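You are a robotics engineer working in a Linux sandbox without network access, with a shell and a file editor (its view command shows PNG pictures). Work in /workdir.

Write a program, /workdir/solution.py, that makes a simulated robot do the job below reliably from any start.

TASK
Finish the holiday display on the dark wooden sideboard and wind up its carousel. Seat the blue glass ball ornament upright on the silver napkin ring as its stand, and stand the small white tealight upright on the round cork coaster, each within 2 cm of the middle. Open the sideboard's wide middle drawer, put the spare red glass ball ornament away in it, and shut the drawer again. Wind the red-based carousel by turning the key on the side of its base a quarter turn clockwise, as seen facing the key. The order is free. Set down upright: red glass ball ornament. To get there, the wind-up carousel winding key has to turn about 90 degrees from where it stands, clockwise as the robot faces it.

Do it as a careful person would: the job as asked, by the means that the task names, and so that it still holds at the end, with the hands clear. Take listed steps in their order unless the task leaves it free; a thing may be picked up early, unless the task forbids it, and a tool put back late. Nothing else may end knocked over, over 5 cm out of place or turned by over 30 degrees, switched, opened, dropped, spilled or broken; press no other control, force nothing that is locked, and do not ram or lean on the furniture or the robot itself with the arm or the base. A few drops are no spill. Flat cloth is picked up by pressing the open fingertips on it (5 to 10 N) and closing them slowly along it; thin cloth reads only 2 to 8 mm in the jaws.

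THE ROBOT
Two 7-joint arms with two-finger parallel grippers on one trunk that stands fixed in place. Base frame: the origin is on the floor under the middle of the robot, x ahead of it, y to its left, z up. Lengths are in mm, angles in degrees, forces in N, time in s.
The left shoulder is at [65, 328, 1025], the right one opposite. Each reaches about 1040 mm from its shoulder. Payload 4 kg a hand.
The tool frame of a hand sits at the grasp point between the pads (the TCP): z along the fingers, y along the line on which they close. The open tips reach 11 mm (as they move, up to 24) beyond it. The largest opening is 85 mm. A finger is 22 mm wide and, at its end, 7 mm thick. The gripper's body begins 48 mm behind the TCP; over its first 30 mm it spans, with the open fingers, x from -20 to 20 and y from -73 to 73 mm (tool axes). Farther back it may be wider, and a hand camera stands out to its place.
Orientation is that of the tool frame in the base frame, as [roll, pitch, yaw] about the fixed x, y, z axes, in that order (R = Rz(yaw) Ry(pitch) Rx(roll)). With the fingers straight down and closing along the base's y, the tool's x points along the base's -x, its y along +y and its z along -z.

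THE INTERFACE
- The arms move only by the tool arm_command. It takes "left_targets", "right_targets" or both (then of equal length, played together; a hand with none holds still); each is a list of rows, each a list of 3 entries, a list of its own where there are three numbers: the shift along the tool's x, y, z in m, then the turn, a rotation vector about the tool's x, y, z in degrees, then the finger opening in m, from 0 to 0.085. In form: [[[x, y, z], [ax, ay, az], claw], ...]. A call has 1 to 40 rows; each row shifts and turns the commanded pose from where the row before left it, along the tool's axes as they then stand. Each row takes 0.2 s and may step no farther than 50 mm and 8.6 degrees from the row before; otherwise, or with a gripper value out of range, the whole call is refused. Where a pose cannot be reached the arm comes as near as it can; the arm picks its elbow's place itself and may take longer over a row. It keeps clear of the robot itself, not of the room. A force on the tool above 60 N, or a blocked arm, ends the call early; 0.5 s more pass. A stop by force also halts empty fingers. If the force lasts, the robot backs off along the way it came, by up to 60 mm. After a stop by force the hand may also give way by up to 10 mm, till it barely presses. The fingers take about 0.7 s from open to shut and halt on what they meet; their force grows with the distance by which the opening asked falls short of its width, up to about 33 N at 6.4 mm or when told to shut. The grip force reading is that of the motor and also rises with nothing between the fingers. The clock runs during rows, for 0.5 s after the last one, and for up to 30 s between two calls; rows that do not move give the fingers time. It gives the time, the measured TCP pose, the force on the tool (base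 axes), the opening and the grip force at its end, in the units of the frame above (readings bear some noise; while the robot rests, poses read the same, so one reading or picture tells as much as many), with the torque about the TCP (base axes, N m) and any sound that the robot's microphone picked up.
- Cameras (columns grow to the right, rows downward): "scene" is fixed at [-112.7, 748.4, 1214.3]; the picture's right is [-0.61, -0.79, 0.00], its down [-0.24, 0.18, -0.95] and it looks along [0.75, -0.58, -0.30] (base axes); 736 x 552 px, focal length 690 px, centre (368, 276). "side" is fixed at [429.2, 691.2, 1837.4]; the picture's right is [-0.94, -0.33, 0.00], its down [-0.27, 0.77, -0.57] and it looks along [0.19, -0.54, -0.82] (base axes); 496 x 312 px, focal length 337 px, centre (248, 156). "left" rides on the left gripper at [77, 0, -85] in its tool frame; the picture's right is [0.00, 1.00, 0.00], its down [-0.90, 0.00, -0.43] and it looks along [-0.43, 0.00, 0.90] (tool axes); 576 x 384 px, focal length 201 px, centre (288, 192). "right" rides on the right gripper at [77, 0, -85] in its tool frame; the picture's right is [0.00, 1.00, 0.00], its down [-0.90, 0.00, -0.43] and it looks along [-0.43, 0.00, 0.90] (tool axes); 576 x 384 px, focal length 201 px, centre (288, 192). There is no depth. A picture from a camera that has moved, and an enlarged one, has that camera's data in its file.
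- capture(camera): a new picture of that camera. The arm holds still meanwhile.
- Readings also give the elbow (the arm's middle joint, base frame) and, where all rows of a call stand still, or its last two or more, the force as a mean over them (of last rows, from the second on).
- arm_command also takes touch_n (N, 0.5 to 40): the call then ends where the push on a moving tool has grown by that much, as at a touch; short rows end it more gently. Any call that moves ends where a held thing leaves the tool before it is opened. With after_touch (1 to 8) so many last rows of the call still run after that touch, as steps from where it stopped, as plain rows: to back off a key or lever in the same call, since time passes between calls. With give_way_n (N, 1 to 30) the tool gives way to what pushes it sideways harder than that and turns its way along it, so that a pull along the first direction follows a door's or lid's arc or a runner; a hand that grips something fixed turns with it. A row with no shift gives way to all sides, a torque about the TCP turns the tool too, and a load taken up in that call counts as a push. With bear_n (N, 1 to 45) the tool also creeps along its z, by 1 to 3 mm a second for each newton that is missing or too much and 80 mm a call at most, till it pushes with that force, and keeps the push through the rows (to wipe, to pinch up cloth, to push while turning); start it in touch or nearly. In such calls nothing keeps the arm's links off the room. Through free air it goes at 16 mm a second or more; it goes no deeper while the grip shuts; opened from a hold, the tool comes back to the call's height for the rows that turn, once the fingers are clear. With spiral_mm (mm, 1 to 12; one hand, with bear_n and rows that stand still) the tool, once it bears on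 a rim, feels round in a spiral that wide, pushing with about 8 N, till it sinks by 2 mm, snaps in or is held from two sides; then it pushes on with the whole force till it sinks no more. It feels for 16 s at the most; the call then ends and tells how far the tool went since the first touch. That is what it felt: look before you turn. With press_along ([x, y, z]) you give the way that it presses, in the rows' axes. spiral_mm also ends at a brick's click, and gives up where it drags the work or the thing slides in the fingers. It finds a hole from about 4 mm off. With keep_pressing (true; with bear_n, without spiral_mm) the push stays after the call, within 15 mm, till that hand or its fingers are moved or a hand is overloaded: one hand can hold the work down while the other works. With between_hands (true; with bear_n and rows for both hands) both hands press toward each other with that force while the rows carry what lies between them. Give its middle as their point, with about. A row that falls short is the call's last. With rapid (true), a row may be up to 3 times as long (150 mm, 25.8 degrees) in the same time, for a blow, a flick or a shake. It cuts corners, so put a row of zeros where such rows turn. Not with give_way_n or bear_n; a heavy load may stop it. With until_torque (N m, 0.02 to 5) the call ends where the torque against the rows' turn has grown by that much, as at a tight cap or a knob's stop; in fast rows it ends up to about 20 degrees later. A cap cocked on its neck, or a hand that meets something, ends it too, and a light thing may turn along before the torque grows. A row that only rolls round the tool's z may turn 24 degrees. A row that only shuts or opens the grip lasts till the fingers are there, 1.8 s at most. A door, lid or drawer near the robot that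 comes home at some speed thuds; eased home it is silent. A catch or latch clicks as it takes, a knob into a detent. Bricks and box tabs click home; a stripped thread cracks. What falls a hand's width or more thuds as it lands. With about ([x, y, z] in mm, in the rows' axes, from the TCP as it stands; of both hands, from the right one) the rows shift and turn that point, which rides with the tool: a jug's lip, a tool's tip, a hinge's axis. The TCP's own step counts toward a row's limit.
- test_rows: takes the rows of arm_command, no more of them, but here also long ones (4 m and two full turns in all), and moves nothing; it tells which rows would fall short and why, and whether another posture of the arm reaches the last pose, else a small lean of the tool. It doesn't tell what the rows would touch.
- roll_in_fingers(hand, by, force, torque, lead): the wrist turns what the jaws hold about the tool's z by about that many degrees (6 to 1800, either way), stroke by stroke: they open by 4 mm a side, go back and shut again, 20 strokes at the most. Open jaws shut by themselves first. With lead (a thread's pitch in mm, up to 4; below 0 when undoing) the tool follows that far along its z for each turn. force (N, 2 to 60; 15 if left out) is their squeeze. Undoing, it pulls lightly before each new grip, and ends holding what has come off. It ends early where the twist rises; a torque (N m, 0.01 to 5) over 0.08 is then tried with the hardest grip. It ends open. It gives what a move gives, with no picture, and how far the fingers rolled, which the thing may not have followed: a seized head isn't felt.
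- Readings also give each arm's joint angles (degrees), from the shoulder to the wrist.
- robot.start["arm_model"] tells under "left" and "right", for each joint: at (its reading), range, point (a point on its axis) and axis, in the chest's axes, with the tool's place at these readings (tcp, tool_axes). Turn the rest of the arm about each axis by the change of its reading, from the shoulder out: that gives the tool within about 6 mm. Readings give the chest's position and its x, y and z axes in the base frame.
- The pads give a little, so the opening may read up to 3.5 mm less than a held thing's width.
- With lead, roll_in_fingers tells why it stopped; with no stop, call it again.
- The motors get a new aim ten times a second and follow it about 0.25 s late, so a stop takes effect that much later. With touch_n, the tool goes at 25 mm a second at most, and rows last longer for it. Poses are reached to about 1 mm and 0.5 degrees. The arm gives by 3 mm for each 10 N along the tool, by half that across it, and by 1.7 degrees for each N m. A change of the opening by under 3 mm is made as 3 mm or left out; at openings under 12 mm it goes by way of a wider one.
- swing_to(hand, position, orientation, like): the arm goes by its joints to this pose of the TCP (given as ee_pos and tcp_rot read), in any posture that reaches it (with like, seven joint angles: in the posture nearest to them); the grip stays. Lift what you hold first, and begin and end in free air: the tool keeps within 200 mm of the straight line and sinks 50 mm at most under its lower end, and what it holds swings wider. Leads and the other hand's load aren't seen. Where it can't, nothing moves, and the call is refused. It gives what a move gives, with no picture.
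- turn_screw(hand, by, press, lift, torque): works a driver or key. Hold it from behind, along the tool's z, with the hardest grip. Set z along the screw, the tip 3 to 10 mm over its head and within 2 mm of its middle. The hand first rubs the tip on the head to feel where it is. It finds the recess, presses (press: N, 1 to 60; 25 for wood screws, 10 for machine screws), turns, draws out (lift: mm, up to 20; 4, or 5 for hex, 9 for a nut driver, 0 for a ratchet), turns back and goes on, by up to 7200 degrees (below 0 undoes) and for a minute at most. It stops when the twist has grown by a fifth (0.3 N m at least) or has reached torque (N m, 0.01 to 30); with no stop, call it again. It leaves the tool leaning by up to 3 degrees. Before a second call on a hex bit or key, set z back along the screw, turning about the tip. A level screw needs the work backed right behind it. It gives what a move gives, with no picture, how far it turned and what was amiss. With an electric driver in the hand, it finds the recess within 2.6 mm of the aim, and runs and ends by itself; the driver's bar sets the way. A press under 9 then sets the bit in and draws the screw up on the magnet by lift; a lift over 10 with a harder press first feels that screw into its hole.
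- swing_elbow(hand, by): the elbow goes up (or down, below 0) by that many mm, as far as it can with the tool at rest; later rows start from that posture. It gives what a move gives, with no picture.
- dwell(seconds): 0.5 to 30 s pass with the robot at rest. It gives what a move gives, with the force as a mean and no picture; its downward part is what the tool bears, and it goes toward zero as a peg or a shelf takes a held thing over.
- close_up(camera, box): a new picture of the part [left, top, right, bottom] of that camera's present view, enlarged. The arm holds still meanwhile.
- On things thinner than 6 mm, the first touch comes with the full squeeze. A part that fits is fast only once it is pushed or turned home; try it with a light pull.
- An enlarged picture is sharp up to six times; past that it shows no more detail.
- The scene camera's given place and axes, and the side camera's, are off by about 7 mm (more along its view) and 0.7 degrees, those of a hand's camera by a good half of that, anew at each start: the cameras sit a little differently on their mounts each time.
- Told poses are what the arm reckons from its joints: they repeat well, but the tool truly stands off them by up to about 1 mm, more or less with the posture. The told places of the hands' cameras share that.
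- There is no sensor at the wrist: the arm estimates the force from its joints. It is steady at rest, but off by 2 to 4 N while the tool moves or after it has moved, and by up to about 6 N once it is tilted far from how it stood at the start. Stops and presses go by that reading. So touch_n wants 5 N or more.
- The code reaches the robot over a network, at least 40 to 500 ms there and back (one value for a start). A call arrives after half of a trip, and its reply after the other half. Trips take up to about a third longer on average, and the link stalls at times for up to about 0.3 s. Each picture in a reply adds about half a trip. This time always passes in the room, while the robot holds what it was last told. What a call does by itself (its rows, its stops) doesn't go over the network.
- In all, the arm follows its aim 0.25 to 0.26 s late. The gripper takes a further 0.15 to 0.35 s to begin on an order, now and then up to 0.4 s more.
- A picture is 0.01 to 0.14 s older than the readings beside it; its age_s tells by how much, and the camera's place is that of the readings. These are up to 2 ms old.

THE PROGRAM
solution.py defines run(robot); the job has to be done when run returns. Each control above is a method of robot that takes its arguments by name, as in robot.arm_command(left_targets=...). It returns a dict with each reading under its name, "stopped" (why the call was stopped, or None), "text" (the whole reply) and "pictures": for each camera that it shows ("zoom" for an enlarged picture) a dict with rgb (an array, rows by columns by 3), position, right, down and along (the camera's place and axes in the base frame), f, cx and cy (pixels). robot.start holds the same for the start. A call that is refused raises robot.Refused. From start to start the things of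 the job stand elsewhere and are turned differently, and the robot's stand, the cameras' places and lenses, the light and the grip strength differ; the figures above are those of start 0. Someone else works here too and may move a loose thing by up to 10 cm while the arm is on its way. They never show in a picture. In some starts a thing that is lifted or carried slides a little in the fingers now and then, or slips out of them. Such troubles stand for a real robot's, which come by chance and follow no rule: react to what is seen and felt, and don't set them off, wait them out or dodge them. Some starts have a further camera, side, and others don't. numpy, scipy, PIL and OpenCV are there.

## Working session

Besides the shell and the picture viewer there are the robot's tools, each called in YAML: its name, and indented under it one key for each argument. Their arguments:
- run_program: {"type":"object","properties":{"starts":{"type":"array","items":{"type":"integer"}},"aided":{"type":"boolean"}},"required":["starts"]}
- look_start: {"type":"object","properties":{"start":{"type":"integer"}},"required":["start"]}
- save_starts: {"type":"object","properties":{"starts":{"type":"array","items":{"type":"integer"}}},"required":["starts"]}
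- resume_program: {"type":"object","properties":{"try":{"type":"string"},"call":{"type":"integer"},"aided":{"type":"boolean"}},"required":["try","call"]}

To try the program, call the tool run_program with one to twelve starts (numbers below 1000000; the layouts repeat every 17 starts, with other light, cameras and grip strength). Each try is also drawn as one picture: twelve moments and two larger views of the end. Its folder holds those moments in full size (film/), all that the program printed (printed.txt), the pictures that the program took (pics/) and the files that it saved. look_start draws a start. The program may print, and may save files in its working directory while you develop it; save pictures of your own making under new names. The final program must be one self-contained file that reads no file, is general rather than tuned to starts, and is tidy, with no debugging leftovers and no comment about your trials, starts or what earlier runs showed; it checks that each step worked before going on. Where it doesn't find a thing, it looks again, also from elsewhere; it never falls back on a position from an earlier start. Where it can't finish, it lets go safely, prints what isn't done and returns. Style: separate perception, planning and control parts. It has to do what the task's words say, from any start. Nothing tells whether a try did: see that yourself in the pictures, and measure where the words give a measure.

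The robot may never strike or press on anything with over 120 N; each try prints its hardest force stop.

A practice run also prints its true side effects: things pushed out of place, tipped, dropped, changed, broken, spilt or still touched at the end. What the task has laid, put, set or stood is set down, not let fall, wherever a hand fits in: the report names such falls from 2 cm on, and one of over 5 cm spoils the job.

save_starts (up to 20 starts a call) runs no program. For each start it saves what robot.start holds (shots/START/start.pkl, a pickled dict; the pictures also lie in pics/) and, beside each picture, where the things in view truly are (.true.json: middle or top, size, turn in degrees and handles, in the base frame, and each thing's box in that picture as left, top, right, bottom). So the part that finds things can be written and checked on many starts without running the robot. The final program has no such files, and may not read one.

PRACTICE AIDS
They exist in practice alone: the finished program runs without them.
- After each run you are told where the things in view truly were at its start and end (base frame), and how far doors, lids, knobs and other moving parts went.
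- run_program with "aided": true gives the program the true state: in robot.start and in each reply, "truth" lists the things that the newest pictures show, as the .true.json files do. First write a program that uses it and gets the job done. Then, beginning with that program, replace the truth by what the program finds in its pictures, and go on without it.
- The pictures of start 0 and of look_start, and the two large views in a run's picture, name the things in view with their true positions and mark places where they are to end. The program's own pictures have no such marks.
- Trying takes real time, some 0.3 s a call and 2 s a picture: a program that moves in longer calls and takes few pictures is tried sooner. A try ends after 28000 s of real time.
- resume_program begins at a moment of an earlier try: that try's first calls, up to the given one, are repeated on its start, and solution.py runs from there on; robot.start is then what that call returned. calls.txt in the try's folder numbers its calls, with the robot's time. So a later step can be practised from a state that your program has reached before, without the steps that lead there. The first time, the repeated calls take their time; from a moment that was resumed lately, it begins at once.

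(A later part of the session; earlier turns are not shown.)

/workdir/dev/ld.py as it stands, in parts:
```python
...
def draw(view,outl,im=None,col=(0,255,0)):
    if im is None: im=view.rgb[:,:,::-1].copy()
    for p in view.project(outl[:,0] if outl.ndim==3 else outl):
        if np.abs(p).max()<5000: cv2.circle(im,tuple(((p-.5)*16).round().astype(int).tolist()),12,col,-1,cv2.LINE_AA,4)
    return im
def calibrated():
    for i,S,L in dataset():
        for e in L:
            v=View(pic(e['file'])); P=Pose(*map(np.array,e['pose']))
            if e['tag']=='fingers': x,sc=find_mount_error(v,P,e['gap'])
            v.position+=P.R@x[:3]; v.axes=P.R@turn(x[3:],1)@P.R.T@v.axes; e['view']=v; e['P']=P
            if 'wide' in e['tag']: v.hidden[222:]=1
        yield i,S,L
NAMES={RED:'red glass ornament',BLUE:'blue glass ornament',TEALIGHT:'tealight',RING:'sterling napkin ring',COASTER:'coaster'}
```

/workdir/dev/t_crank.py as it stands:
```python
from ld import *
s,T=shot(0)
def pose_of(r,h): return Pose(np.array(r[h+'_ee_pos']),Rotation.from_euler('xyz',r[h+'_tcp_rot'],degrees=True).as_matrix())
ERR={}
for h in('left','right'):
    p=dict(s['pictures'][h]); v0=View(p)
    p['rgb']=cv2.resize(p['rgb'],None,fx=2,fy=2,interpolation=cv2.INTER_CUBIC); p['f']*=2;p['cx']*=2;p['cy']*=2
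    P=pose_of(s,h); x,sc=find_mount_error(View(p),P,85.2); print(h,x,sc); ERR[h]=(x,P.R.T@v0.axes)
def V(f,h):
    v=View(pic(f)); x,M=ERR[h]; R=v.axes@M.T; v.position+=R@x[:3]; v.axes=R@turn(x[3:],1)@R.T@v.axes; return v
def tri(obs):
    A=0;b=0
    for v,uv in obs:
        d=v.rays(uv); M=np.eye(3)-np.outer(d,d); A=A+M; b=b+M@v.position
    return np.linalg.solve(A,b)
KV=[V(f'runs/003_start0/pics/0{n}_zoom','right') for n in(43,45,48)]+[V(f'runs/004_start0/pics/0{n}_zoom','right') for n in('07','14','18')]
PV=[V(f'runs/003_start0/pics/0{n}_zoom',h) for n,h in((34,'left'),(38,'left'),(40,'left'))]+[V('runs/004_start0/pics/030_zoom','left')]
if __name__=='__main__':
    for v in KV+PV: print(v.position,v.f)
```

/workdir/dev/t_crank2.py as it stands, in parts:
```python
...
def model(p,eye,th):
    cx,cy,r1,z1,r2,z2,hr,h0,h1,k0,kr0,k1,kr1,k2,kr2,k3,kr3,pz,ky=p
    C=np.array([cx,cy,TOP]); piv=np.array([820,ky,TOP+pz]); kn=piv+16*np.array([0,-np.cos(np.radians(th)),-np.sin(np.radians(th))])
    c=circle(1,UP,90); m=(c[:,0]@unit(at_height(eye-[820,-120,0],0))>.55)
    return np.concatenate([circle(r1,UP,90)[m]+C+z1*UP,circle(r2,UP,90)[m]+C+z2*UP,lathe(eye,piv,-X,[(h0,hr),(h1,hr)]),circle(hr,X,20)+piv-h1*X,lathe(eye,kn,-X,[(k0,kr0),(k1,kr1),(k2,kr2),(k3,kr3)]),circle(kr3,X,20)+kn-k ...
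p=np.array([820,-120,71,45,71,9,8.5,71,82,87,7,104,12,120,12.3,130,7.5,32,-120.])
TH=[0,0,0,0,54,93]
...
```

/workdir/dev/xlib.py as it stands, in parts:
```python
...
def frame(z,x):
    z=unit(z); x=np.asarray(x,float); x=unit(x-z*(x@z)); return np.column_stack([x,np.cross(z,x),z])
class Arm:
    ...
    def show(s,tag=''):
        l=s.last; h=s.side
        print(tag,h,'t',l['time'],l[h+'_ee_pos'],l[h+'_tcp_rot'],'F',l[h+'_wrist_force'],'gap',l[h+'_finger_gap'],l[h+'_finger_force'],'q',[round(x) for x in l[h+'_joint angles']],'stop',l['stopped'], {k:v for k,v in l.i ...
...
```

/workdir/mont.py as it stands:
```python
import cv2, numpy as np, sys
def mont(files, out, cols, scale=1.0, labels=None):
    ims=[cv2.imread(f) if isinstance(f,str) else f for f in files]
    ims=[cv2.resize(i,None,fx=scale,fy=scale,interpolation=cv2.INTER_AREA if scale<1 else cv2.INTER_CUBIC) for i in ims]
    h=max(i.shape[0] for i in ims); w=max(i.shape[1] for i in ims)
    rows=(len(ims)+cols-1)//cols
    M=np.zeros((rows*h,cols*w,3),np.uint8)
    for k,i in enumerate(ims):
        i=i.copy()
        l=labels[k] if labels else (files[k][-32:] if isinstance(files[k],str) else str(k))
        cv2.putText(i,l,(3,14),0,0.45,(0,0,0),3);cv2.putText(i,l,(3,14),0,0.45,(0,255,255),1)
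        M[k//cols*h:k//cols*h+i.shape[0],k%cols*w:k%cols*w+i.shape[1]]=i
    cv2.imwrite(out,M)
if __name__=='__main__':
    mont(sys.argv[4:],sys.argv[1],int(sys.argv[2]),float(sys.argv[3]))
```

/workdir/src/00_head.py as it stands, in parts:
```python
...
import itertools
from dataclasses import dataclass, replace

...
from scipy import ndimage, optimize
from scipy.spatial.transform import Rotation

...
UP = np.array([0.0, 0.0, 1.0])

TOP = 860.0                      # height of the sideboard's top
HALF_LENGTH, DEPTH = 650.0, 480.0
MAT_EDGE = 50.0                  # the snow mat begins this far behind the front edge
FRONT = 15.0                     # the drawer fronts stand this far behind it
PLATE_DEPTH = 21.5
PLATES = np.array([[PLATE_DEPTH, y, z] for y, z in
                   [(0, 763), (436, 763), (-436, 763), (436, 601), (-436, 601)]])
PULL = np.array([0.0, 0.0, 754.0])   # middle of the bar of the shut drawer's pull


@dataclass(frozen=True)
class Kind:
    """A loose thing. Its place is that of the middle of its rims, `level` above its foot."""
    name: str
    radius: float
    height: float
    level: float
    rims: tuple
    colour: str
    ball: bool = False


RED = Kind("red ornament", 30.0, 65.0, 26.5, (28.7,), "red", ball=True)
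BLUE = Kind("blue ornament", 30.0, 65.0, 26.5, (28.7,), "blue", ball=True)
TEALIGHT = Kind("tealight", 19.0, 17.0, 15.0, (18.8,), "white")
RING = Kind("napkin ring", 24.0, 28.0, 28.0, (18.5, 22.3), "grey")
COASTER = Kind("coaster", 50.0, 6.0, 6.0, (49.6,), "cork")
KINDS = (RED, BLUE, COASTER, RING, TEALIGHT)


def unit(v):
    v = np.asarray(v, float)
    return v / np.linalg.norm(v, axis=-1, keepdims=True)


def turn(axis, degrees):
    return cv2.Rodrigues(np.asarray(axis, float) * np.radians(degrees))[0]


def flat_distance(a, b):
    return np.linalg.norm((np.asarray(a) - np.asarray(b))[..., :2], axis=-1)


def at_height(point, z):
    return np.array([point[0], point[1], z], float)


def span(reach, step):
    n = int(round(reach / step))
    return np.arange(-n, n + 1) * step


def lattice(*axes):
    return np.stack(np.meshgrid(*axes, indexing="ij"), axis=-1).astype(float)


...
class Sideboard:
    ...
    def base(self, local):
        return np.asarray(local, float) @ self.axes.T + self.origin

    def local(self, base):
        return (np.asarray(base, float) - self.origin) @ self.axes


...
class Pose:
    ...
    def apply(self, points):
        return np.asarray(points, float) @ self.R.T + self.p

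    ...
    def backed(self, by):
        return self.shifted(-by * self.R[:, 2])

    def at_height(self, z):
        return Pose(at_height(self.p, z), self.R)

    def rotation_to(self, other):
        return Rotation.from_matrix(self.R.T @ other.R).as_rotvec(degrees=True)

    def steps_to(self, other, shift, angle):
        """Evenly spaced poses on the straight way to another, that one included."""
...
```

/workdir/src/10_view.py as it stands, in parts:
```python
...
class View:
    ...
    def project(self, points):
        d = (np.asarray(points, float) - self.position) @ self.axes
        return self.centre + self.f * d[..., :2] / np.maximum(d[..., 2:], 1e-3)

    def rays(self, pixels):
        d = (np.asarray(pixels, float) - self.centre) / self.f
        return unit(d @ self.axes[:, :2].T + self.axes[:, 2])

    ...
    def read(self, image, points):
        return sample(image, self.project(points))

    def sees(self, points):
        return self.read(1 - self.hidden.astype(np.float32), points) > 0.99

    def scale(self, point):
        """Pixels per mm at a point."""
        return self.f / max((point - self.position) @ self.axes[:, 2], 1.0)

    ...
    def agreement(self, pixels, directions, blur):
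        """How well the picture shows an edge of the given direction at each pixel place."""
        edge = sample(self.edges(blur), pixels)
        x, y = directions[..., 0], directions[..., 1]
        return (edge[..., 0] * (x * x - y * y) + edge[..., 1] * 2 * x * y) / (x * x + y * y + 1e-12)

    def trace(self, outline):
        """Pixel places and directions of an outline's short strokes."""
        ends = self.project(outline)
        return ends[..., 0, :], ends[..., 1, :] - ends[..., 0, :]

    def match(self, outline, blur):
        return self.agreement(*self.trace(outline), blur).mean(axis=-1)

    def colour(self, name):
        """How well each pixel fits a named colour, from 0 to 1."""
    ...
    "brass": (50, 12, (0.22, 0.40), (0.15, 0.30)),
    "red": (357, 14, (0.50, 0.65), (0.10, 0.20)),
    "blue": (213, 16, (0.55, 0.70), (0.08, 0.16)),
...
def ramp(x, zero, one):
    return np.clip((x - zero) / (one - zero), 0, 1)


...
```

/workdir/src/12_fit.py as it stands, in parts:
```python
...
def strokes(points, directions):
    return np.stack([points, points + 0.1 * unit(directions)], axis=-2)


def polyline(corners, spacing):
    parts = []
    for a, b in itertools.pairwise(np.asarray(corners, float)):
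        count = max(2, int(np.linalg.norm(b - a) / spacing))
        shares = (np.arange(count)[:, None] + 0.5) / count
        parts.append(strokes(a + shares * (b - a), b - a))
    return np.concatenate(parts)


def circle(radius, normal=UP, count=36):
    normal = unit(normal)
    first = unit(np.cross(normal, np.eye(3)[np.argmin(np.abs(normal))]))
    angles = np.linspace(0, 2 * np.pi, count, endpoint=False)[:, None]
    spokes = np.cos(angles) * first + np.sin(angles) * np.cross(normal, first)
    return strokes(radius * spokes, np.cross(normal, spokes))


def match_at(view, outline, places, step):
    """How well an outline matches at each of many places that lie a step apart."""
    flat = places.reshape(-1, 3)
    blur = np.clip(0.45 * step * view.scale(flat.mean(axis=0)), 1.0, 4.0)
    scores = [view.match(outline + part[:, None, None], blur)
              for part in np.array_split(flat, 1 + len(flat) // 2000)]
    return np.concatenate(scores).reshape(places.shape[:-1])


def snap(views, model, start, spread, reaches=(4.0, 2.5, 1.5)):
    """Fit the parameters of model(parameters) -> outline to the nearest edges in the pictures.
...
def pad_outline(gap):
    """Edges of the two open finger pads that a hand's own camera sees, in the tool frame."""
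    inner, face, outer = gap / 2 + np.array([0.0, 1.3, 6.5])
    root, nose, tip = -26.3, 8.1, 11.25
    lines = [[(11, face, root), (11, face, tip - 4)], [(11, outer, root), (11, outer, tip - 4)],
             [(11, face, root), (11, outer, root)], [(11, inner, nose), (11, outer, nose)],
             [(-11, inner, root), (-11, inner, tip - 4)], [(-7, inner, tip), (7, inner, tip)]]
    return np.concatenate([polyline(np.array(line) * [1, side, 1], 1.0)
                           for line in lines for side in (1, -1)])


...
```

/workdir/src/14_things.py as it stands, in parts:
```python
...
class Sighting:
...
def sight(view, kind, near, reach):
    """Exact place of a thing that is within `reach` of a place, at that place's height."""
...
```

View /workdir/tmp/a.png

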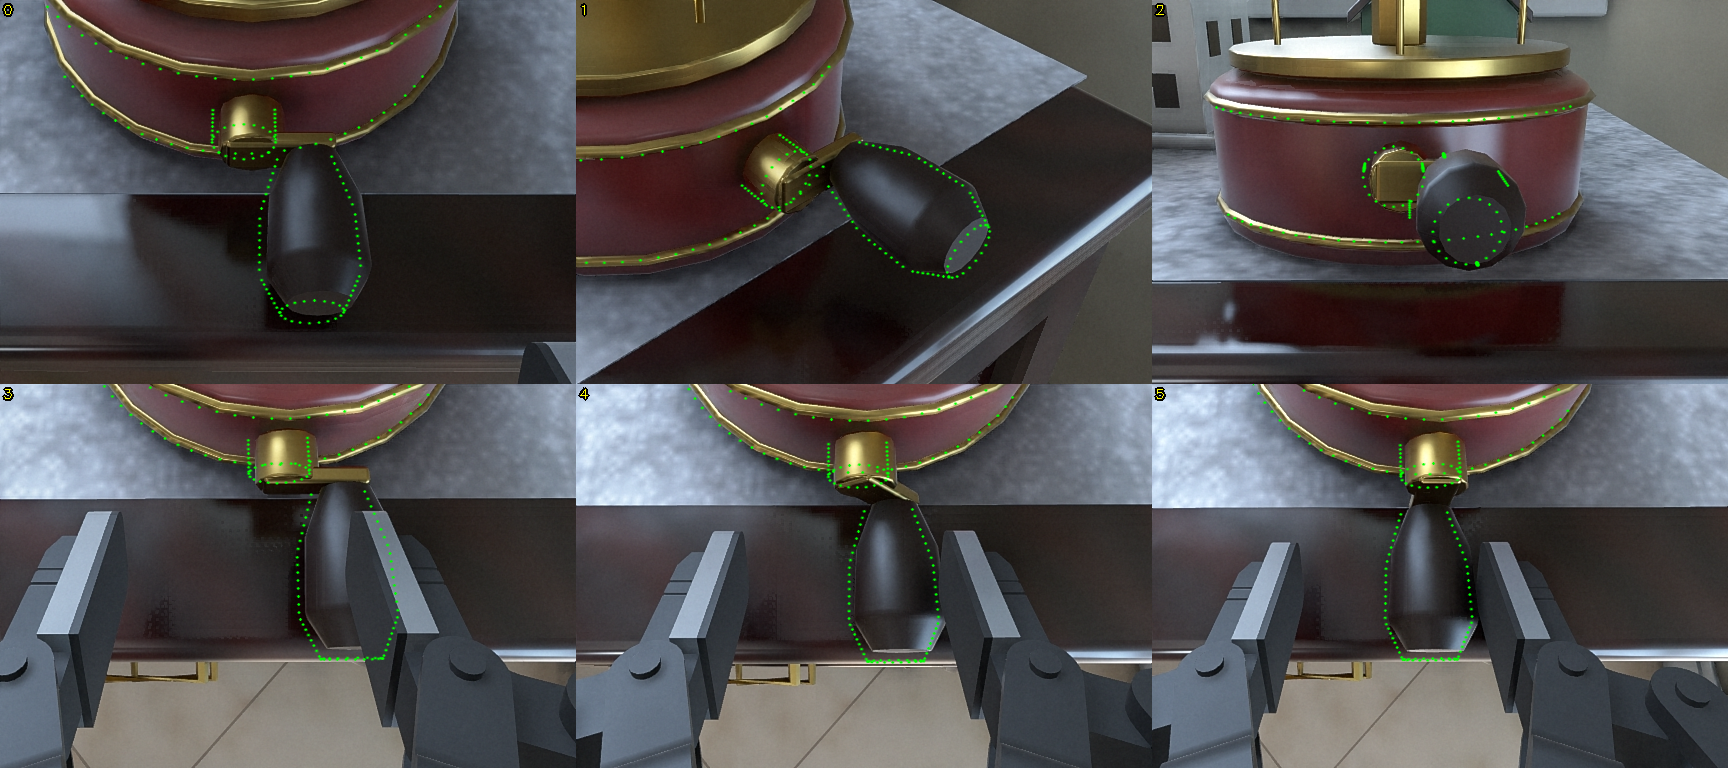

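View /workdir/tmp/b.png

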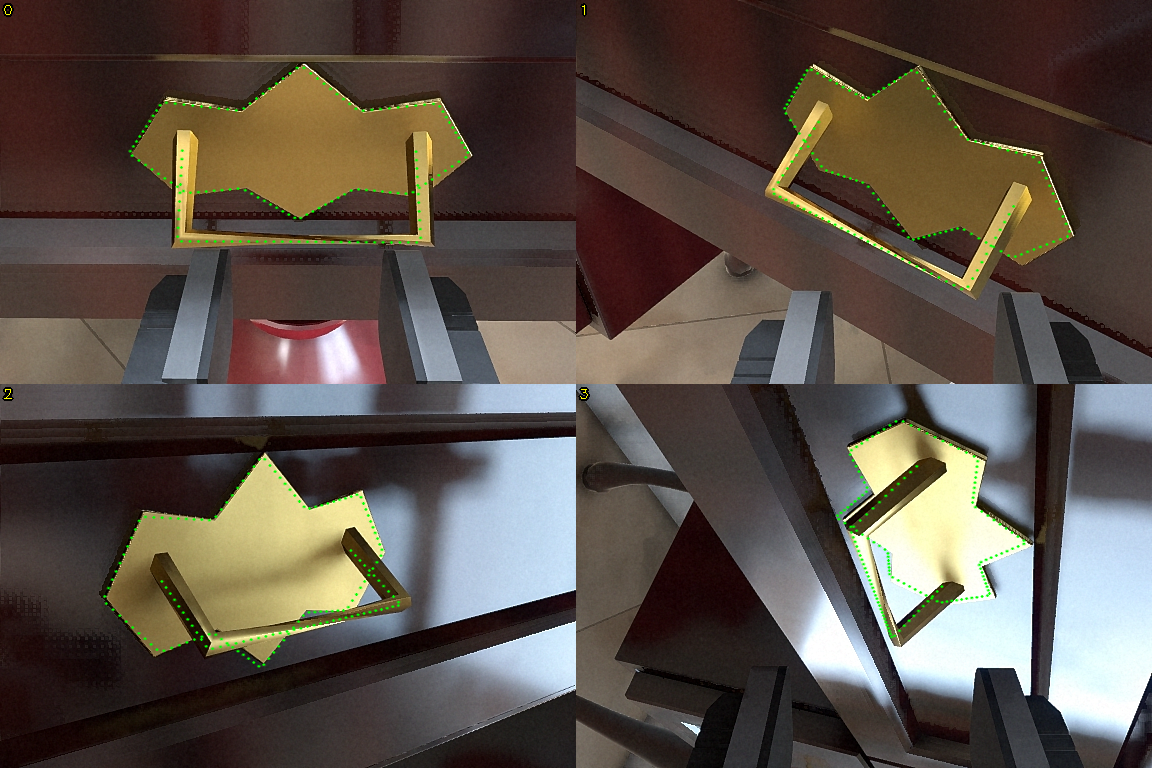

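```bash
cd /workdir && cat > dev/t_crank3.py <<'E'
from t_crank2 import *
def fit(views,model,start,spread,reaches=(9,6,4,3,2)):
    found=start
    for reach in reaches:
        pulls=[]
        for k,view in enumerate(views):
            pixels,directions=view.trace(model(found,k)); normals=unit(directions[:,::-1]*[1,-1]+1e-12)
            probes=pixels[:,None]+span(reach,.1)[:,None]*normals[:,None]; fits=view.agreement(probes,directions[:,None],1.1)
            pulls.append((view,probes[np.arange(len(probes)),fits.argmax(1)],normals*ramp(fits.max(1),.1,.6)[:,None]))
        f=lambda p:np.concatenate([np.sum((v.project(model(p,k)[:,0])-a)*n,1) for k,(v,a,n) in enumerate(pulls)]+[.4*(p-start)/spread])
        found=optimize.least_squares(f,found,loss='soft_l1',f_scale=.5,max_nfev=20).x
    return found
p[[1,18]]-=1.3; p[[7,8,9,11,13,15]]-=1.5
q=fit(KV,lambda p,k:model(p,KV[k].position,TH[k]),p,2.); print(q)
mont([draw(v,model(q,v.position,t)) for v,t in zip(KV,TH)],'tmp/a.png',3,.8)
def pm(p,k):
    x,y0,z0,t,ny,nz,cy,cz,ty,tz,ly,lz,my,mz=p
    half=[(0,t),(ny,nz),(cy,cz),(ty,tz),(ly,lz),(my,mz),(0,-t)]
    return np.concatenate([strokes(A+(np.arange(8)[:,None]+.5)/8*(B-A),B-A) for s in(1,-1) for A,B in itertools.pairwise(np.array([(685+x,375+y0+s*y,z0+z) for y,z in half]))])
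print(fit(PV,pm,np.array([21.5,0,763,27,14,13.5,32.3,16,43,-1,30,-16,15,-14]),2.))
E
python3 dev/t_crank3.py
```

```text
left [ 4.  -2.4 -0.6  0.5 -0.  -0.1] 0.8161371361334467
right [ 1.9  0.2  2.8 -0.1  0.1  0.2] 0.8319320800330946
[ 817.  -123.5   67.9   44.7   69.3   10.     8.6   69.5   79.2   85.7    6.5  100.3   11.9  120.4   12.7  127.6    8.    31.2 -122. ]
[ 21.3  -0.8 764.   27.1  14.5  12.9  31.9  17.   43.1  -1.6  32.3 -17.8  14.4 -14.3]
```

View /workdir/tmp/a.png

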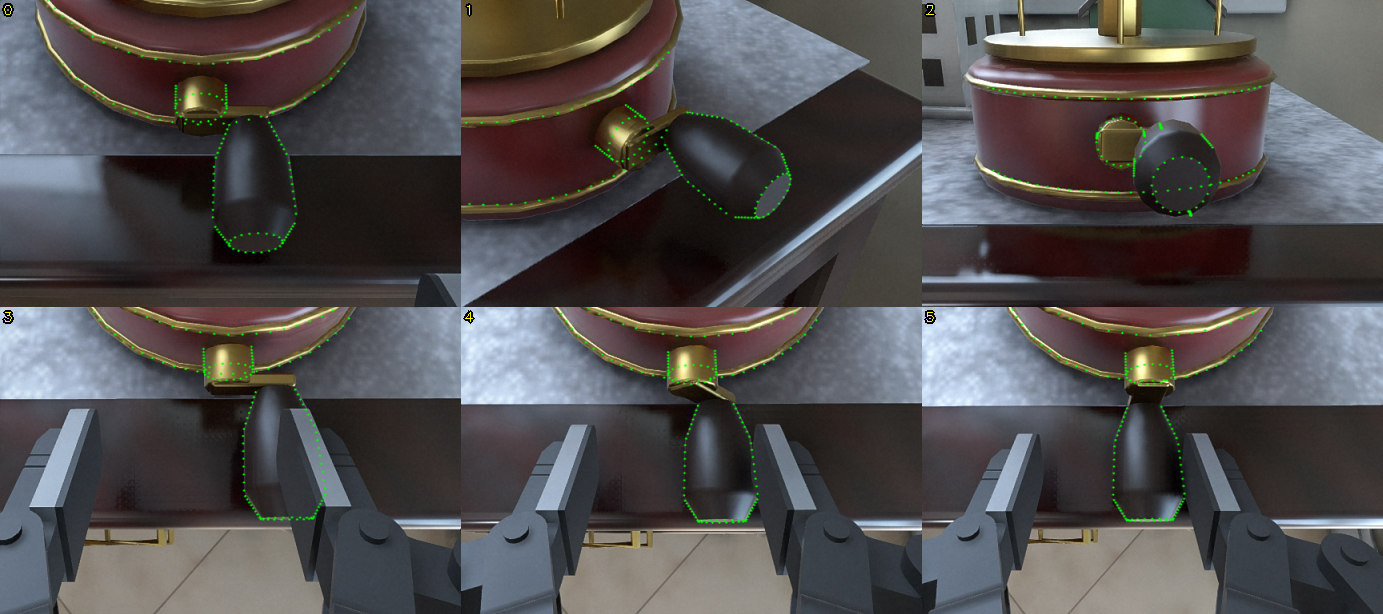

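```bash
cd /workdir && cat > dev/t_ball.py <<'E'
from ld import *
rows=[];ims=[]
for i,S,L in calibrated():
    for e in L:
        for k in(RED,BLUE):
            if e['tag']!=NAMES[k]: continue
            v=e['view']; T={t['name']:t for t in e['truth']}
            if NAMES[k] not in T: continue
            c=at_height(T[NAMES[k]]['centre'],TOP+k.level); s=sight(v,k,c,8)
            d=unit(s.place-v.position); h=unit(d*[1,1,0]); t=((c-v.position)@h)/(d@h); P=v.position+t*d
            f,sc=snap([v],lambda p:circle(p[2],v.position-P,72)+at_height(p,P[2]),np.r_[P[:2],29],3.)
            b=v.colour('brass'); uv=v.project(P); yy,xx=np.mgrid[:384,:576]; b*=np.hypot(xx-uv[0],yy-uv[1])<40*v.scale(P)
            cu=np.array([(b*xx).sum(),(b*yy).sum()])/b.sum()+.5; r=v.rays(cu); Q=v.position+r*((P-v.position)@h)/(r@h)
            print(i,k.name,round(np.degrees(np.arcsin(-d[2]))),'level',round(P[2]-TOP,1),'r',round(f[2],1),'cap',round(Q[2]-P[2],1),'area',round(b.sum()/v.scale(P)**2),round(s.score,2))
            ims.append(np.hstack([v.rgb[40:340,150:430,::-1]]))
mont(ims,'tmp/a.png',6,.9)
E
python3 dev/t_ball.py
```

```text
2 red ornament 72 level 31.2 r 28.9 cap 30.6 area 70 0.74
2 blue ornament 67 level 28.9 r 29.1 cap 30.3 area 27 0.79
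3 red ornament 76 level 32.4 r 28.9 cap 28.4 area 80 0.73
3 blue ornament 72 level 30.3 r 29.0 cap 30.9 area 61 0.72
4 red ornament 77 level 27.6 r 29.3 cap 30.7 area 90 0.73
4 blue ornament 78 level 26.7 r 29.5 cap 32.8 area 107 0.75
5 red ornament 76 level 32.5 r 28.6 cap 30.1 area 94 0.75
5 blue ornament 72 level 25.7 r 29.7 cap 30.6 area 53 0.75
8 red ornament 76 level 31.4 r 28.5 cap 29.6 area 102 0.76
8 blue ornament 78 level 27.2 r 29.6 cap 32.9 area 90 0.76
9 red ornament 71 level 27.1 r 29.5 cap 35.8 area 106 0.78
9 blue ornament 78 level 29.4 r 29.3 cap 30.3 area 91 0.74
10 red ornament 78 level 31.2 r 28.7 cap 29.8 area 103 0.8
10 blue ornament 67 level 29.6 r 29.0 cap 30.7 area 40 0.76
11 red ornament 76 level 27.5 r 29.5 cap 29.9 area 80 0.7
11 blue ornament 48 level 29.8 r 29.0 cap 33.8 area 70 0.63
13 red ornament 66 level 31.7 r 28.8 cap nan area 0 0.48
13 blue ornament 62 level 30.6 r 29.2 cap 33.1 area 58 0.79/workdir/dev/t_ball.py:13: RuntimeWarning: invalid value encountered in divide
  cu=np.array([(b*xx).sum(),(b*yy).sum()])/b.sum()+.5; r=v.rays(cu); Q=v.position+r*((P-v.position)@h)/(r@h)
```

View /workdir/tmp/a.png

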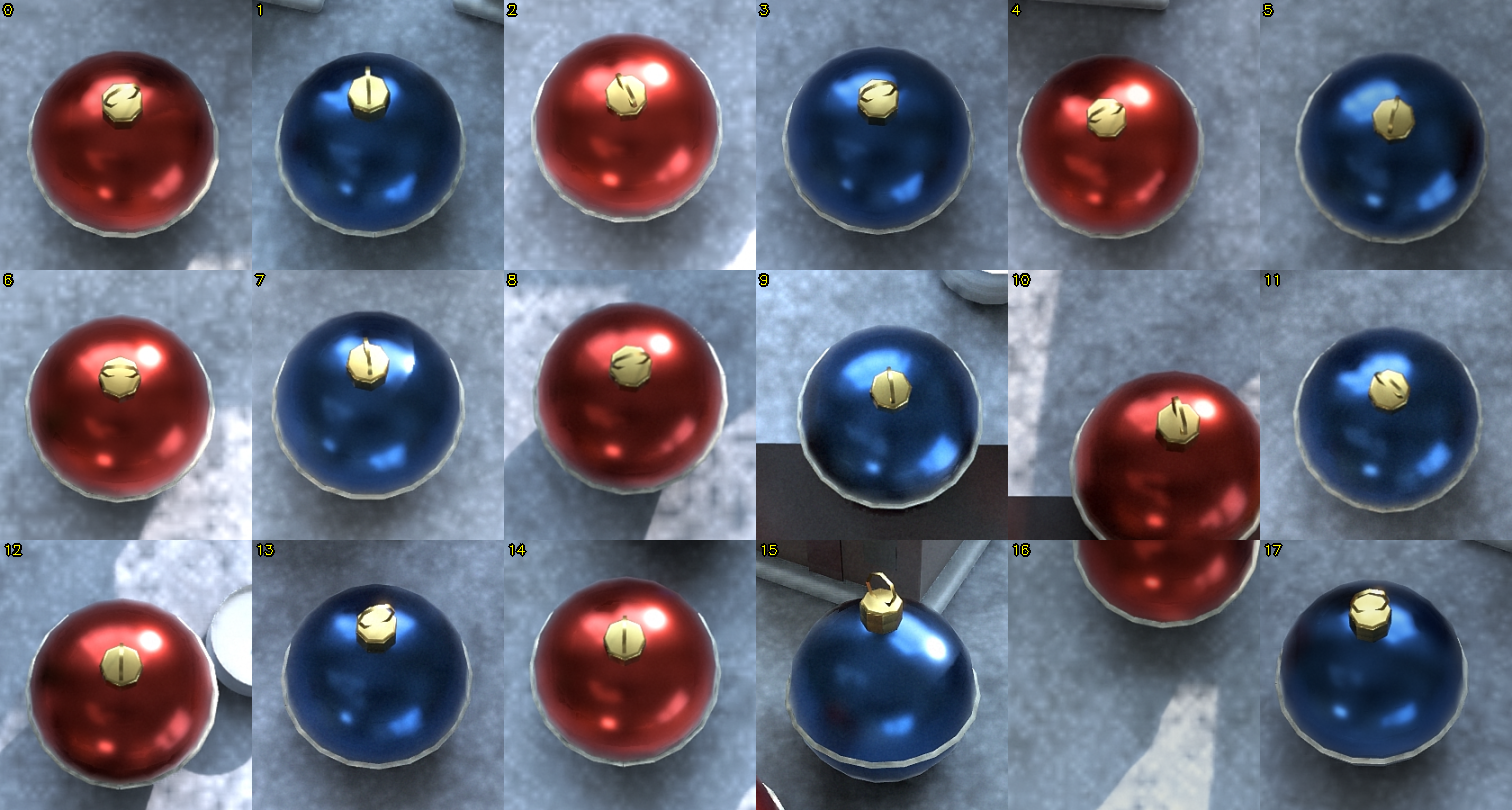

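```bash
cd /workdir && python3 - <<'E'
import re
s=open('src/00_head.py').read()
s=s.replace("from dataclasses import dataclass, replace","from dataclasses import dataclass, field").replace("from scipy.spatial.transform","from scipy.spatial import KDTree\nfrom scipy.spatial.transform")
a=s.index("TOP = 860.0"); b=s.index("def unit(v)")
s=s[:a]+'''TOP = 860.0                          # height of the sideboard's top
HALF_LENGTH, FREE_DEPTH = 650.0, 395.0
FRONT = 15.0                         # the drawer fronts stand this far behind the top's edge
PLATES = np.array([[21.5, y, z] for y, z in
                   [(0, 763), (436, 763), (-436, 763), (436, 601), (-436, 601)]])
PLATE_HALF = ((0, 27.6), (14.5, 13.6), (32, 17.6), (43.1, -0.8), (32, -17.1), (14.5, -13.6), (0, -26.6))
PULL = np.array([0.0, 0.0, 754.0])   # middle of the bar of the shut drawer's pull
DRAWER_FLOOR, DRAWER_RIM = 723.0, 830.0
DRAWER_HALF_WIDTH, DRAWER_WALL = 240.0, 22.0

CAROUSEL_RADIUS, CAROUSEL_HEIGHT = 72.0, 225.0
TRIMS = ((70.5, 45.5), (71.5, 10.0))     # radius and height of the gold rings round its base
KEY_LEVEL, KEY_ARM = 32.0, 16.0
HUB = ((70.0, 8.6), (80.0, 8.6))         # profiles: distance from the carousel's axis, radius
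KNOB = ((86.0, 6.5), (100.3, 11.9), (120.4, 12.7), (127.6, 8.0))
CAP_DISTANCE = 32.0                      # from the middle of an ornament to its brass cap


@dataclass(frozen=True)
class Kind:
    """A loose thing. Its place is that of the middle of its rims, `level` above its foot."""
    name: str
    radius: float
    height: float
    level: float
    rims: tuple
    colour: str
    ball: bool = False


RED = Kind("red ornament", 30.0, 68.0, 29.5, (29.0,), "red", ball=True)
BLUE = Kind("blue ornament", 30.0, 68.0, 29.5, (29.0,), "blue", ball=True)
TEALIGHT = Kind("tealight", 19.0, 17.0, 15.0, (18.8,), "white")
RING = Kind("napkin ring", 24.0, 28.0, 28.0, (18.5, 22.3), "grey")
COASTER = Kind("coaster", 50.0, 6.0, 6.0, (49.6,), "cork")
KINDS = (RED, BLUE, COASTER, RING, TEALIGHT)


class Failed(Exception):
    """A step did not work out; the message says what was seen or felt."""


'''+s[b:]
s=s.replace('''@dataclass
class Pose:''','''@dataclass
class Key:
    """The carousel's key, a small crank. One faces it along `yaw`; its arm stands at `angle`,
    clockwise from three o'clock."""
    carousel: np.ndarray
    yaw: float
    angle: float

    def point(self, out, right=0.0, up=0.0):
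        return self.carousel + turn(UP, self.yaw) @ [-out, -right, KEY_LEVEL + up]


@dataclass
class Scene:
    """What has been seen so far."""
    board: Sideboard
    places: dict = field(default_factory=dict)
    axes: dict = field(default_factory=dict)
    carousel: np.ndarray = None
    clutter: np.ndarray = None
    opening: float = 0.0


@dataclass
class Pose:''')
s=s.replace('''def flat_distance(a, b):''','''def heading(yaw):
    return turn(UP, yaw)[:, 0]


def angle_between(a, b):
    return np.degrees(np.arccos(np.clip(np.sum(unit(a) * unit(b), axis=-1), -1, 1)))


def flat_distance(a, b):''')
open('src/00_head.py','w').write(s)
s=open('src/10_view.py').read()
s=s.replace('''    "red": (357''','''    "gilt": (55, 22, (0.15, 0.30), (0.20, 0.35)),
    "wine": (345, 28, (0.20, 0.35), (0.10, 0.18)),
    "wood": (28, 16, (0.12, 0.25), (0.05, 0.10)),
    "red": (357''')
s=s.replace('''    def sees(self, points):''','''    def hide_behind(self, spheres):
        for *centre, radius in spheres:
            if (centre - self.position) @ self.axes[:, 2] > radius + 15:
                middle = tuple(int(x) for x in self.project(centre))
                cv2.circle(self.hidden, middle, int(1.1 * radius * self.scale(centre)), 1, -1)

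    def sees(self, points):''')
open('src/10_view.py','w').write(s)
s=open('src/12_fit.py').read()
s=s.replace('''def polyline(corners, spacing):
    parts = []
    for a, b in itertools.pairwise(np.asarray(corners, float)):
        count = max(2, int(np.linalg.norm(b - a) / spacing))
        shares = (np.arange(count)[:, None] + 0.5) / count
        parts.append(strokes(a + shares * (b - a), b - a))
    return np.concatenate(parts)
''','''def line(a, b, count):
    return strokes(a + (np.arange(count)[:, None] + 0.5) / count * (b - a), b - a)


def polyline(corners, spacing):
    return np.concatenate([line(a, b, max(2, int(np.linalg.norm(b - a) / spacing)))
                           for a, b in itertools.pairwise(np.asarray(corners, float))])
''')
s=s.replace('''np.concatenate([polyline(np.array(line) * [1, side, 1], 1.0)
                           for line in lines for side in (1, -1)])''','''np.concatenate([polyline(np.array(edge) * [1, side, 1], 1.0)
                           for edge in edges for side in (1, -1)])''').replace("    lines = [[(11","    edges = [[(11")
s=s.replace('''def match_at(''','''def turned_outline(eye, origin, axis, profile):
    """The two sides and the end face of a turned part, as seen from a point."""
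    parts = []
    for (a, first), (b, second) in itertools.pairwise(profile):
        along = (eye - origin) @ axis
        aside = eye - origin - along * axis
        cosine = np.clip((first + (second - first) * (along - a) / (b - a)) / np.linalg.norm(aside), -1, 1)
        for sine in np.sqrt(1 - cosine ** 2) * np.array([1, -1]):
            spoke = cosine * unit(aside) + sine * np.cross(axis, unit(aside))
            parts.append(line(origin + a * axis + first * spoke, origin + b * axis + second * spoke, 8))
    end, radius = profile[-1]
    return np.concatenate(parts + [circle(radius, axis, 14) + origin + end * axis])


def match_at(''')
s=s.replace('''    first = unit(np.cross(normal, np.eye(3)[np.argmin(np.abs(normal))]))''','''    first = unit(np.cross(normal, UP if abs(normal[2]) < 0.1 else [0.0, 1.0, 0.0]))''')
open('src/12_fit.py','w').write(s)
E
cat > src/16_parts.py <<'E'
def find_cap(view, centre):
    """Direction from the middle of an ornament to its cap, or None if the cap doesn't show."""
    toward_eye = unit(view.position - centre)
    directions = np.concatenate([
        circle(np.sin(off), toward_eye, 4 + int(200 * np.sin(off)))[:, 0] + np.cos(off) * toward_eye
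        for off in np.radians(np.arange(0.5, 84, 1.5))])
    gilt = cv2.GaussianBlur(view.colour("gilt"), (0, 0), 4 * view.scale(centre))
    wider = cv2.GaussianBlur(gilt, (0, 0), 6 * view.scale(centre))
    scores = view.read(gilt - wider, centre + CAP_DISTANCE * directions)
    return directions[scores.argmax()] if scores.max() > 0.12 else None


def find_pull(view, board, opening, reach):
    """Sighting of the middle of the pull's bar, by the plate behind it."""
    def local_grid(step):
        return lattice(span(reach, step) - opening, span(50, step), [0]).reshape(-1, 3) + PULL

    corners = np.array([(0, y, z) for y, z in PLATE_HALF]) + PLATES[0] - PULL
    plate = np.concatenate([polyline(corners * [1, side, 1], 2.0) for side in (1, -1)]) @ board.axes.T
    inside = 0.7 * plate[::6, 0] + 0.3 * plate[:, 0].mean(axis=0)
    places = board.base(local_grid(1.5))
    brassy = ramp(view.read(view.colour("gilt"), places[:, None] + inside).mean(axis=1), -0.3, 0.4)
    best = np.argmax(brassy * match_at(view, plate[::2], places, 1.5))
    place, score = snap([view], lambda p: plate + p, places[best], np.array([3.0, 3.0, 0.1]))
    return Sighting(place, score * brassy[best])


def find_bare_floor(view, board, opening):
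    """Spots on the open drawer's floor that have room for an ornament."""
    back = np.arange(-60, FRONT + DRAWER_WALL + 55 - opening, -15)
    spots = board.base(lattice(back, span(DRAWER_HALF_WIDTH - 60, 20), [DRAWER_FLOOR]).reshape(-1, 3))
    around = np.concatenate([circle(radius, UP, 16)[:, 0] for radius in (8, 20, 34)])
    bare = view.read(view.colour("wood") * (1 - view.hidden), spots[:, None] + around)
    return spots[(bare > 0.3).mean(axis=1) > 0.97]


def trim_outline(toward_eye):
    rings = np.concatenate([circle(radius, UP, 90) + z * UP for radius, z in TRIMS])
    return rings[unit(rings[:, 0] * [1, 1, 0]) @ unit(toward_eye * [1, 1, 0]) > 0.5]


def sight_carousel(view, places, step):
    """The likeliest of some places for the carousel, by its red base with two gold rings."""
    toward_eye = unit((view.position - places) * [1, 1, 0])
    wall = np.stack([places + 70 * toward_eye @ turn(UP, angle) + z * UP
                     for angle in span(60, 15) for z in (18, 27, 36)], axis=1)
    colour = ramp(view.read(view.colour("wine"), wall).mean(axis=1), 0.25, 0.6)
    if not colour.any():
        return Sighting(places[0], 0.0)
    places, colour = places[colour > 0], colour[colour > 0]
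    trims = trim_outline(view.position - np.average(places, axis=0, weights=colour ** 2))
    scores = colour * match_at(view, trims, places, step)
    return Sighting(places[scores.argmax()], scores.max())


def key_outline(key, eye):
    out, arm = -heading(key.yaw), np.radians(key.angle)
    knob = key.point(0, KEY_ARM * np.cos(arm), -KEY_ARM * np.sin(arm))
    return np.concatenate([turned_outline(eye, key.point(0), out, HUB), turned_outline(eye, knob, out, KNOB)])


def fit_key(view, carousel, yaws, angles):
    """The key that fits the picture best, starting from some yaws and angles, and its match."""
    def model(parameters):
        key = Key(at_height(parameters, TOP), *parameters[2:])
        return np.concatenate([key_outline(key, view.position), trims + key.carousel])

    trims = trim_outline(view.position - carousel)
    blur = np.clip(0.7 * view.scale(carousel), 1.5, 4.0)
    rough = max((Key(carousel, yaw, angle) for yaw in yaws for angle in angles),
                key=lambda key: view.match(key_outline(key, view.position), blur))
    found, _ = snap([view], model, [*carousel[:2], rough.yaw, rough.angle], np.array([2, 2, 1, 10.0]),
                    reaches=(6.0, 4.0, 2.5, 1.5))
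    key = Key(at_height(found, TOP), *found[2:])
    return key, float(view.match(key_outline(key, view.position), 1.1))


E
cat > src/20_model.py <<'E'
# ======================================================================================
# Planning
# ======================================================================================

WIDE_OPEN = 85.0
EYE = np.array([77.0, 0.0, -85.0])
PAD_HALF_WIDTH, PAD_THICKNESS = 11.0, 6.5


def hand_axes(yaw, pitch, roll=0.0):
    """Axes of a hand that leans `pitch` from straight down toward `yaw`, its camera on top."""
    return turn(UP, yaw) @ turn([0, 1, 0], 180 - pitch) @ turn(UP, 180 + roll)


def fingertip(gap):
    """How far the tips reach beyond the TCP."""
    return np.interp(gap, [0, 22, 60, 85], [24, 23.4, 19, 11.25])


def hand_spheres(gap):
    """A hand as spheres (x, y, z, radius) in its tool frame."""
    half, tip = gap / 2, fingertip(gap)
    finger = [(x, half + 3.3, tip - 3.5, 4) for x in (-7.5, 0, 7.5)]
    finger += [(x, half + 6, tip - back, 7) for x in (-4.5, 4.5) for back in (13, 23, 33)]
    finger += [(0, half + 14, tip - 45, 14), (0, half / 2 + 34, -48, 17), (0, 53, -68, 20),
               (0, 20, -68, 22), (0, 48, -92, 22), (55, 25, -150, 25)]
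    body = [(-38, 0, -100, 22), (81, 0, -100, 22), (52, 0, -112, 20), (0, 0, -120, 42),
            (0, 0, -160, 48), (0, 0, -210, 55), (0, 0, -260, 55), (0, 0, -310, 60)]
    return np.concatenate([finger, np.array(finger) * [1, -1, 1, 1], body])


def spheres_at(poses, spheres):
    return np.concatenate([np.c_[pose.apply(spheres[:, :3]), spheres[:, 3]] for pose in poses])


def way_through(poses, shift=25.0, angle=8.0):
    return poses[:1] + [step for a, b in itertools.pairwise(poses) for step in a.steps_to(b, shift, angle)]


class Limb:
    """Kinematics of one arm."""

    def __init__(self, start, side):
        model = start["arm_model"][side]
        chest = Pose(np.array(start["chest position"]), np.array(start["chest axes"]).T)
        self.limits = np.array(model["range"], float)
        self.tool = Pose(chest.apply(model["tcp"]), chest.R @ np.array(model["tool_axes"]).T)
        self.points, self.axes = chest.apply(model["point"]), unit(model["axis"]) @ chest.R.T
        self.tool, self.points, self.axes = self.forward(-np.array(model["at"]))
        self.shoulder = at_height(self.points[0], self.points[1, 2])
        self.upper, self.fore, self.hand = np.diff([*self.points[1::2, 2], self.tool.p[2]])

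    def forward(self, joints):
        """The tool's pose, and a point on and the direction of each joint's axis."""
        moved, points, axes = Pose(np.zeros(3), np.eye(3)), [], []
        for point, axis, angle in zip(self.points, self.axes, joints):
            points.append(moved.apply(point))
            axes.append(moved.R @ axis)
            R = moved.R @ turn(axis, angle)
            moved = Pose(points[-1] - R @ point, R)
        return Pose(moved.apply(self.tool.p), moved.R @ self.tool.R), np.array(points), np.array(axes)

    def stretch(self, poses):
        """From 0, where the wrist is at an easy distance in all poses, to 1, where it is out of reach."""
        distances = [np.linalg.norm(pose.backed(self.hand).p - self.shoulder) for pose in poses]
        full = self.upper + self.fore
        return max(ramp(max(distances), full - 90, full - 12), ramp(min(distances), 330, 262))

    def margin(self, postures):
        return np.minimum(postures - self.limits[:, 0], self.limits[:, 1] - postures).min()

    def postures(self, pose, swivel):
        """Joint angles that reach a pose with the elbow swung `swivel` from its highest place."""
        def both_ways(R):
            a, b, c = Rotation.from_matrix(R).as_euler("ZYZ", degrees=True)
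            return (a, b, c), (a + 180, -b, c + 180)

        to_wrist = pose.backed(self.hand).p - self.shoulder
        distance, along = np.linalg.norm(to_wrist), unit(to_wrist)
        foot = (self.upper ** 2 - self.fore ** 2 + distance ** 2) / (2 * distance)
        if abs(foot) >= self.upper:
            return []
        outward = turn(along, swivel) @ unit(UP - along * along[2])
        to_elbow = foot * along + np.sqrt(self.upper ** 2 - foot ** 2) * outward
        upper, fore = unit(to_elbow), unit(to_wrist - to_elbow)
        hinge = unit(np.cross(upper, fore))
        upper_axes, fore_axes = (np.column_stack([np.cross(hinge, z), hinge, z]) for z in (upper, fore))
        found = [(np.r_[first, angle_between(upper, fore), last] * np.sign(self.axes.sum(axis=1)) + 180) % 360 - 180
                 for first in both_ways(upper_axes) for last in both_ways(fore_axes.T @ pose.R @ self.tool.R.T)]
        return [joints for joints in found if self.margin(joints) > 3 and abs(joints[2]) <= 90]

    def follow(self, joints, poses):
        """The postures along a way, when the joints move as little as they can."""
        postures = []
        for pose in poses:
            for _ in range(2):
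                tool, points, axes = self.forward(joints)
                error = np.r_[(pose.p - tool.p) / 1000, tool.R @ np.radians(tool.rotation_to(pose))]
                jacobian = np.vstack([np.cross(axes, tool.p - points).T / 1000, axes.T])
                step = jacobian.T @ np.linalg.solve(jacobian @ jacobian.T + 1e-5 * np.eye(6), error)
                joints = joints + np.degrees(step)
            postures.append(joints)
        return np.array(postures)

    def link_spheres(self, joints):
        tool, _, axes = self.forward(joints)
        wrist = tool.backed(self.hand).p
        elbow = self.shoulder + self.upper * axes[2] * np.sign(self.axes[2, 2])
        centres = np.concatenate([np.linspace(self.shoulder, elbow, 6)[3:], np.linspace(elbow, wrist, 6)[1:]])
        return np.c_[centres, np.full(len(centres), 60.0)]

    def spheres(self, joints, gap):
        return np.concatenate([self.link_spheres(joints), spheres_at([self.forward(joints)[0]], hand_spheres(gap))])


class Obstacles:
    """Everything that an arm has to keep clear of."""
    ROBOT = np.array([[(-300, -472, 0), (160, 472, 740)], [(-150, -260, 0), (60, 260, 1050)]], float)

    def __init__(self, scene, without=()):
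        self.board = scene.board
        self.boxes = np.array(self._furniture(scene), float)
        self.cylinders = [(*place[:2], place[2] - kind.level + kind.height, kind.radius)
                          for kind, place in scene.places.items() if kind not in without]
        if scene.carousel is not None:
            self.cylinders.append((*scene.carousel[:2], TOP + CAROUSEL_HEIGHT, CAROUSEL_RADIUS))
            if Key not in without:
                self.cylinders.append((*Key(scene.carousel, scene.board.yaw, 0).point(100)[:2], TOP + 48, 32))
        self.clutter = KDTree(np.zeros((0, 3)) if scene.clutter is None else scene.clutter)

    @staticmethod
    def _furniture(scene):
        face, inner = FRONT - scene.opening, DRAWER_HALF_WIDTH
        boxes = [[(0, -HALF_LENGTH, TOP - 25), (900, HALF_LENGTH, TOP)],
                 [(FRONT, -HALF_LENGTH, 0), (900, HALF_LENGTH, TOP)],
                 [(FREE_DEPTH, -2000, 0), (900, 2000, 2500)],
                 [(face, -inner - 32, 670), (face + DRAWER_WALL, inner + 32, DRAWER_RIM)],
                 [(face, -inner, 670), (FRONT, inner, DRAWER_FLOOR)],
                 [(face, inner, 670), (FRONT, inner + DRAWER_WALL, DRAWER_RIM)],
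                 [(face, -inner - DRAWER_WALL, 670), (FRONT, -inner, DRAWER_RIM)],
                 [(face - FRONT - 3, -32, PULL[2] - 4), (face, 32, PULL[2] + 14)]]
        if scene.clutter is None:
            boxes.append([(50, -HALF_LENGTH, 0), (900, HALF_LENGTH, TOP + CAROUSEL_HEIGHT)])
        return boxes

    @staticmethod
    def _from_boxes(points, boxes):
        beyond = np.maximum(boxes[:, 0] - points[:, None], points[:, None] - boxes[:, 1])
        return np.linalg.norm(np.maximum(beyond, 0), axis=2).min(axis=1)

    def clearance(self, spheres, pads_may_touch=False):
        """The least gap between some spheres and any obstacle."""
        centres, radii = spheres[:, :3], spheres[:, 3]
        gaps = [self._from_boxes(self.board.local(centres), self.boxes),
                self._from_boxes(centres, self.ROBOT) + 15,
                self.clutter.query(centres, distance_upper_bound=130)[0] - 12]
        if pads_may_touch:
            gaps[0][radii < 8] = np.inf
        for x, y, top, radius in self.cylinders:
            gaps.append(np.hypot(np.maximum(flat_distance(centres, (x, y, 0)) - radius, 0),
                                 np.maximum(centres[:, 2] - top, 0)))
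        return (np.min(gaps, axis=0) - radii).min()


E
ls runs/004_start0/film | head -30
```

```text
00_0s.png
01_17s.png
02_23s.png
03_34s.png
04_51s.png
05_61s.png
06_72s.png
07_77s.png
08_88s.png
09_101s.png
10_109s.png
11_123s.png
```

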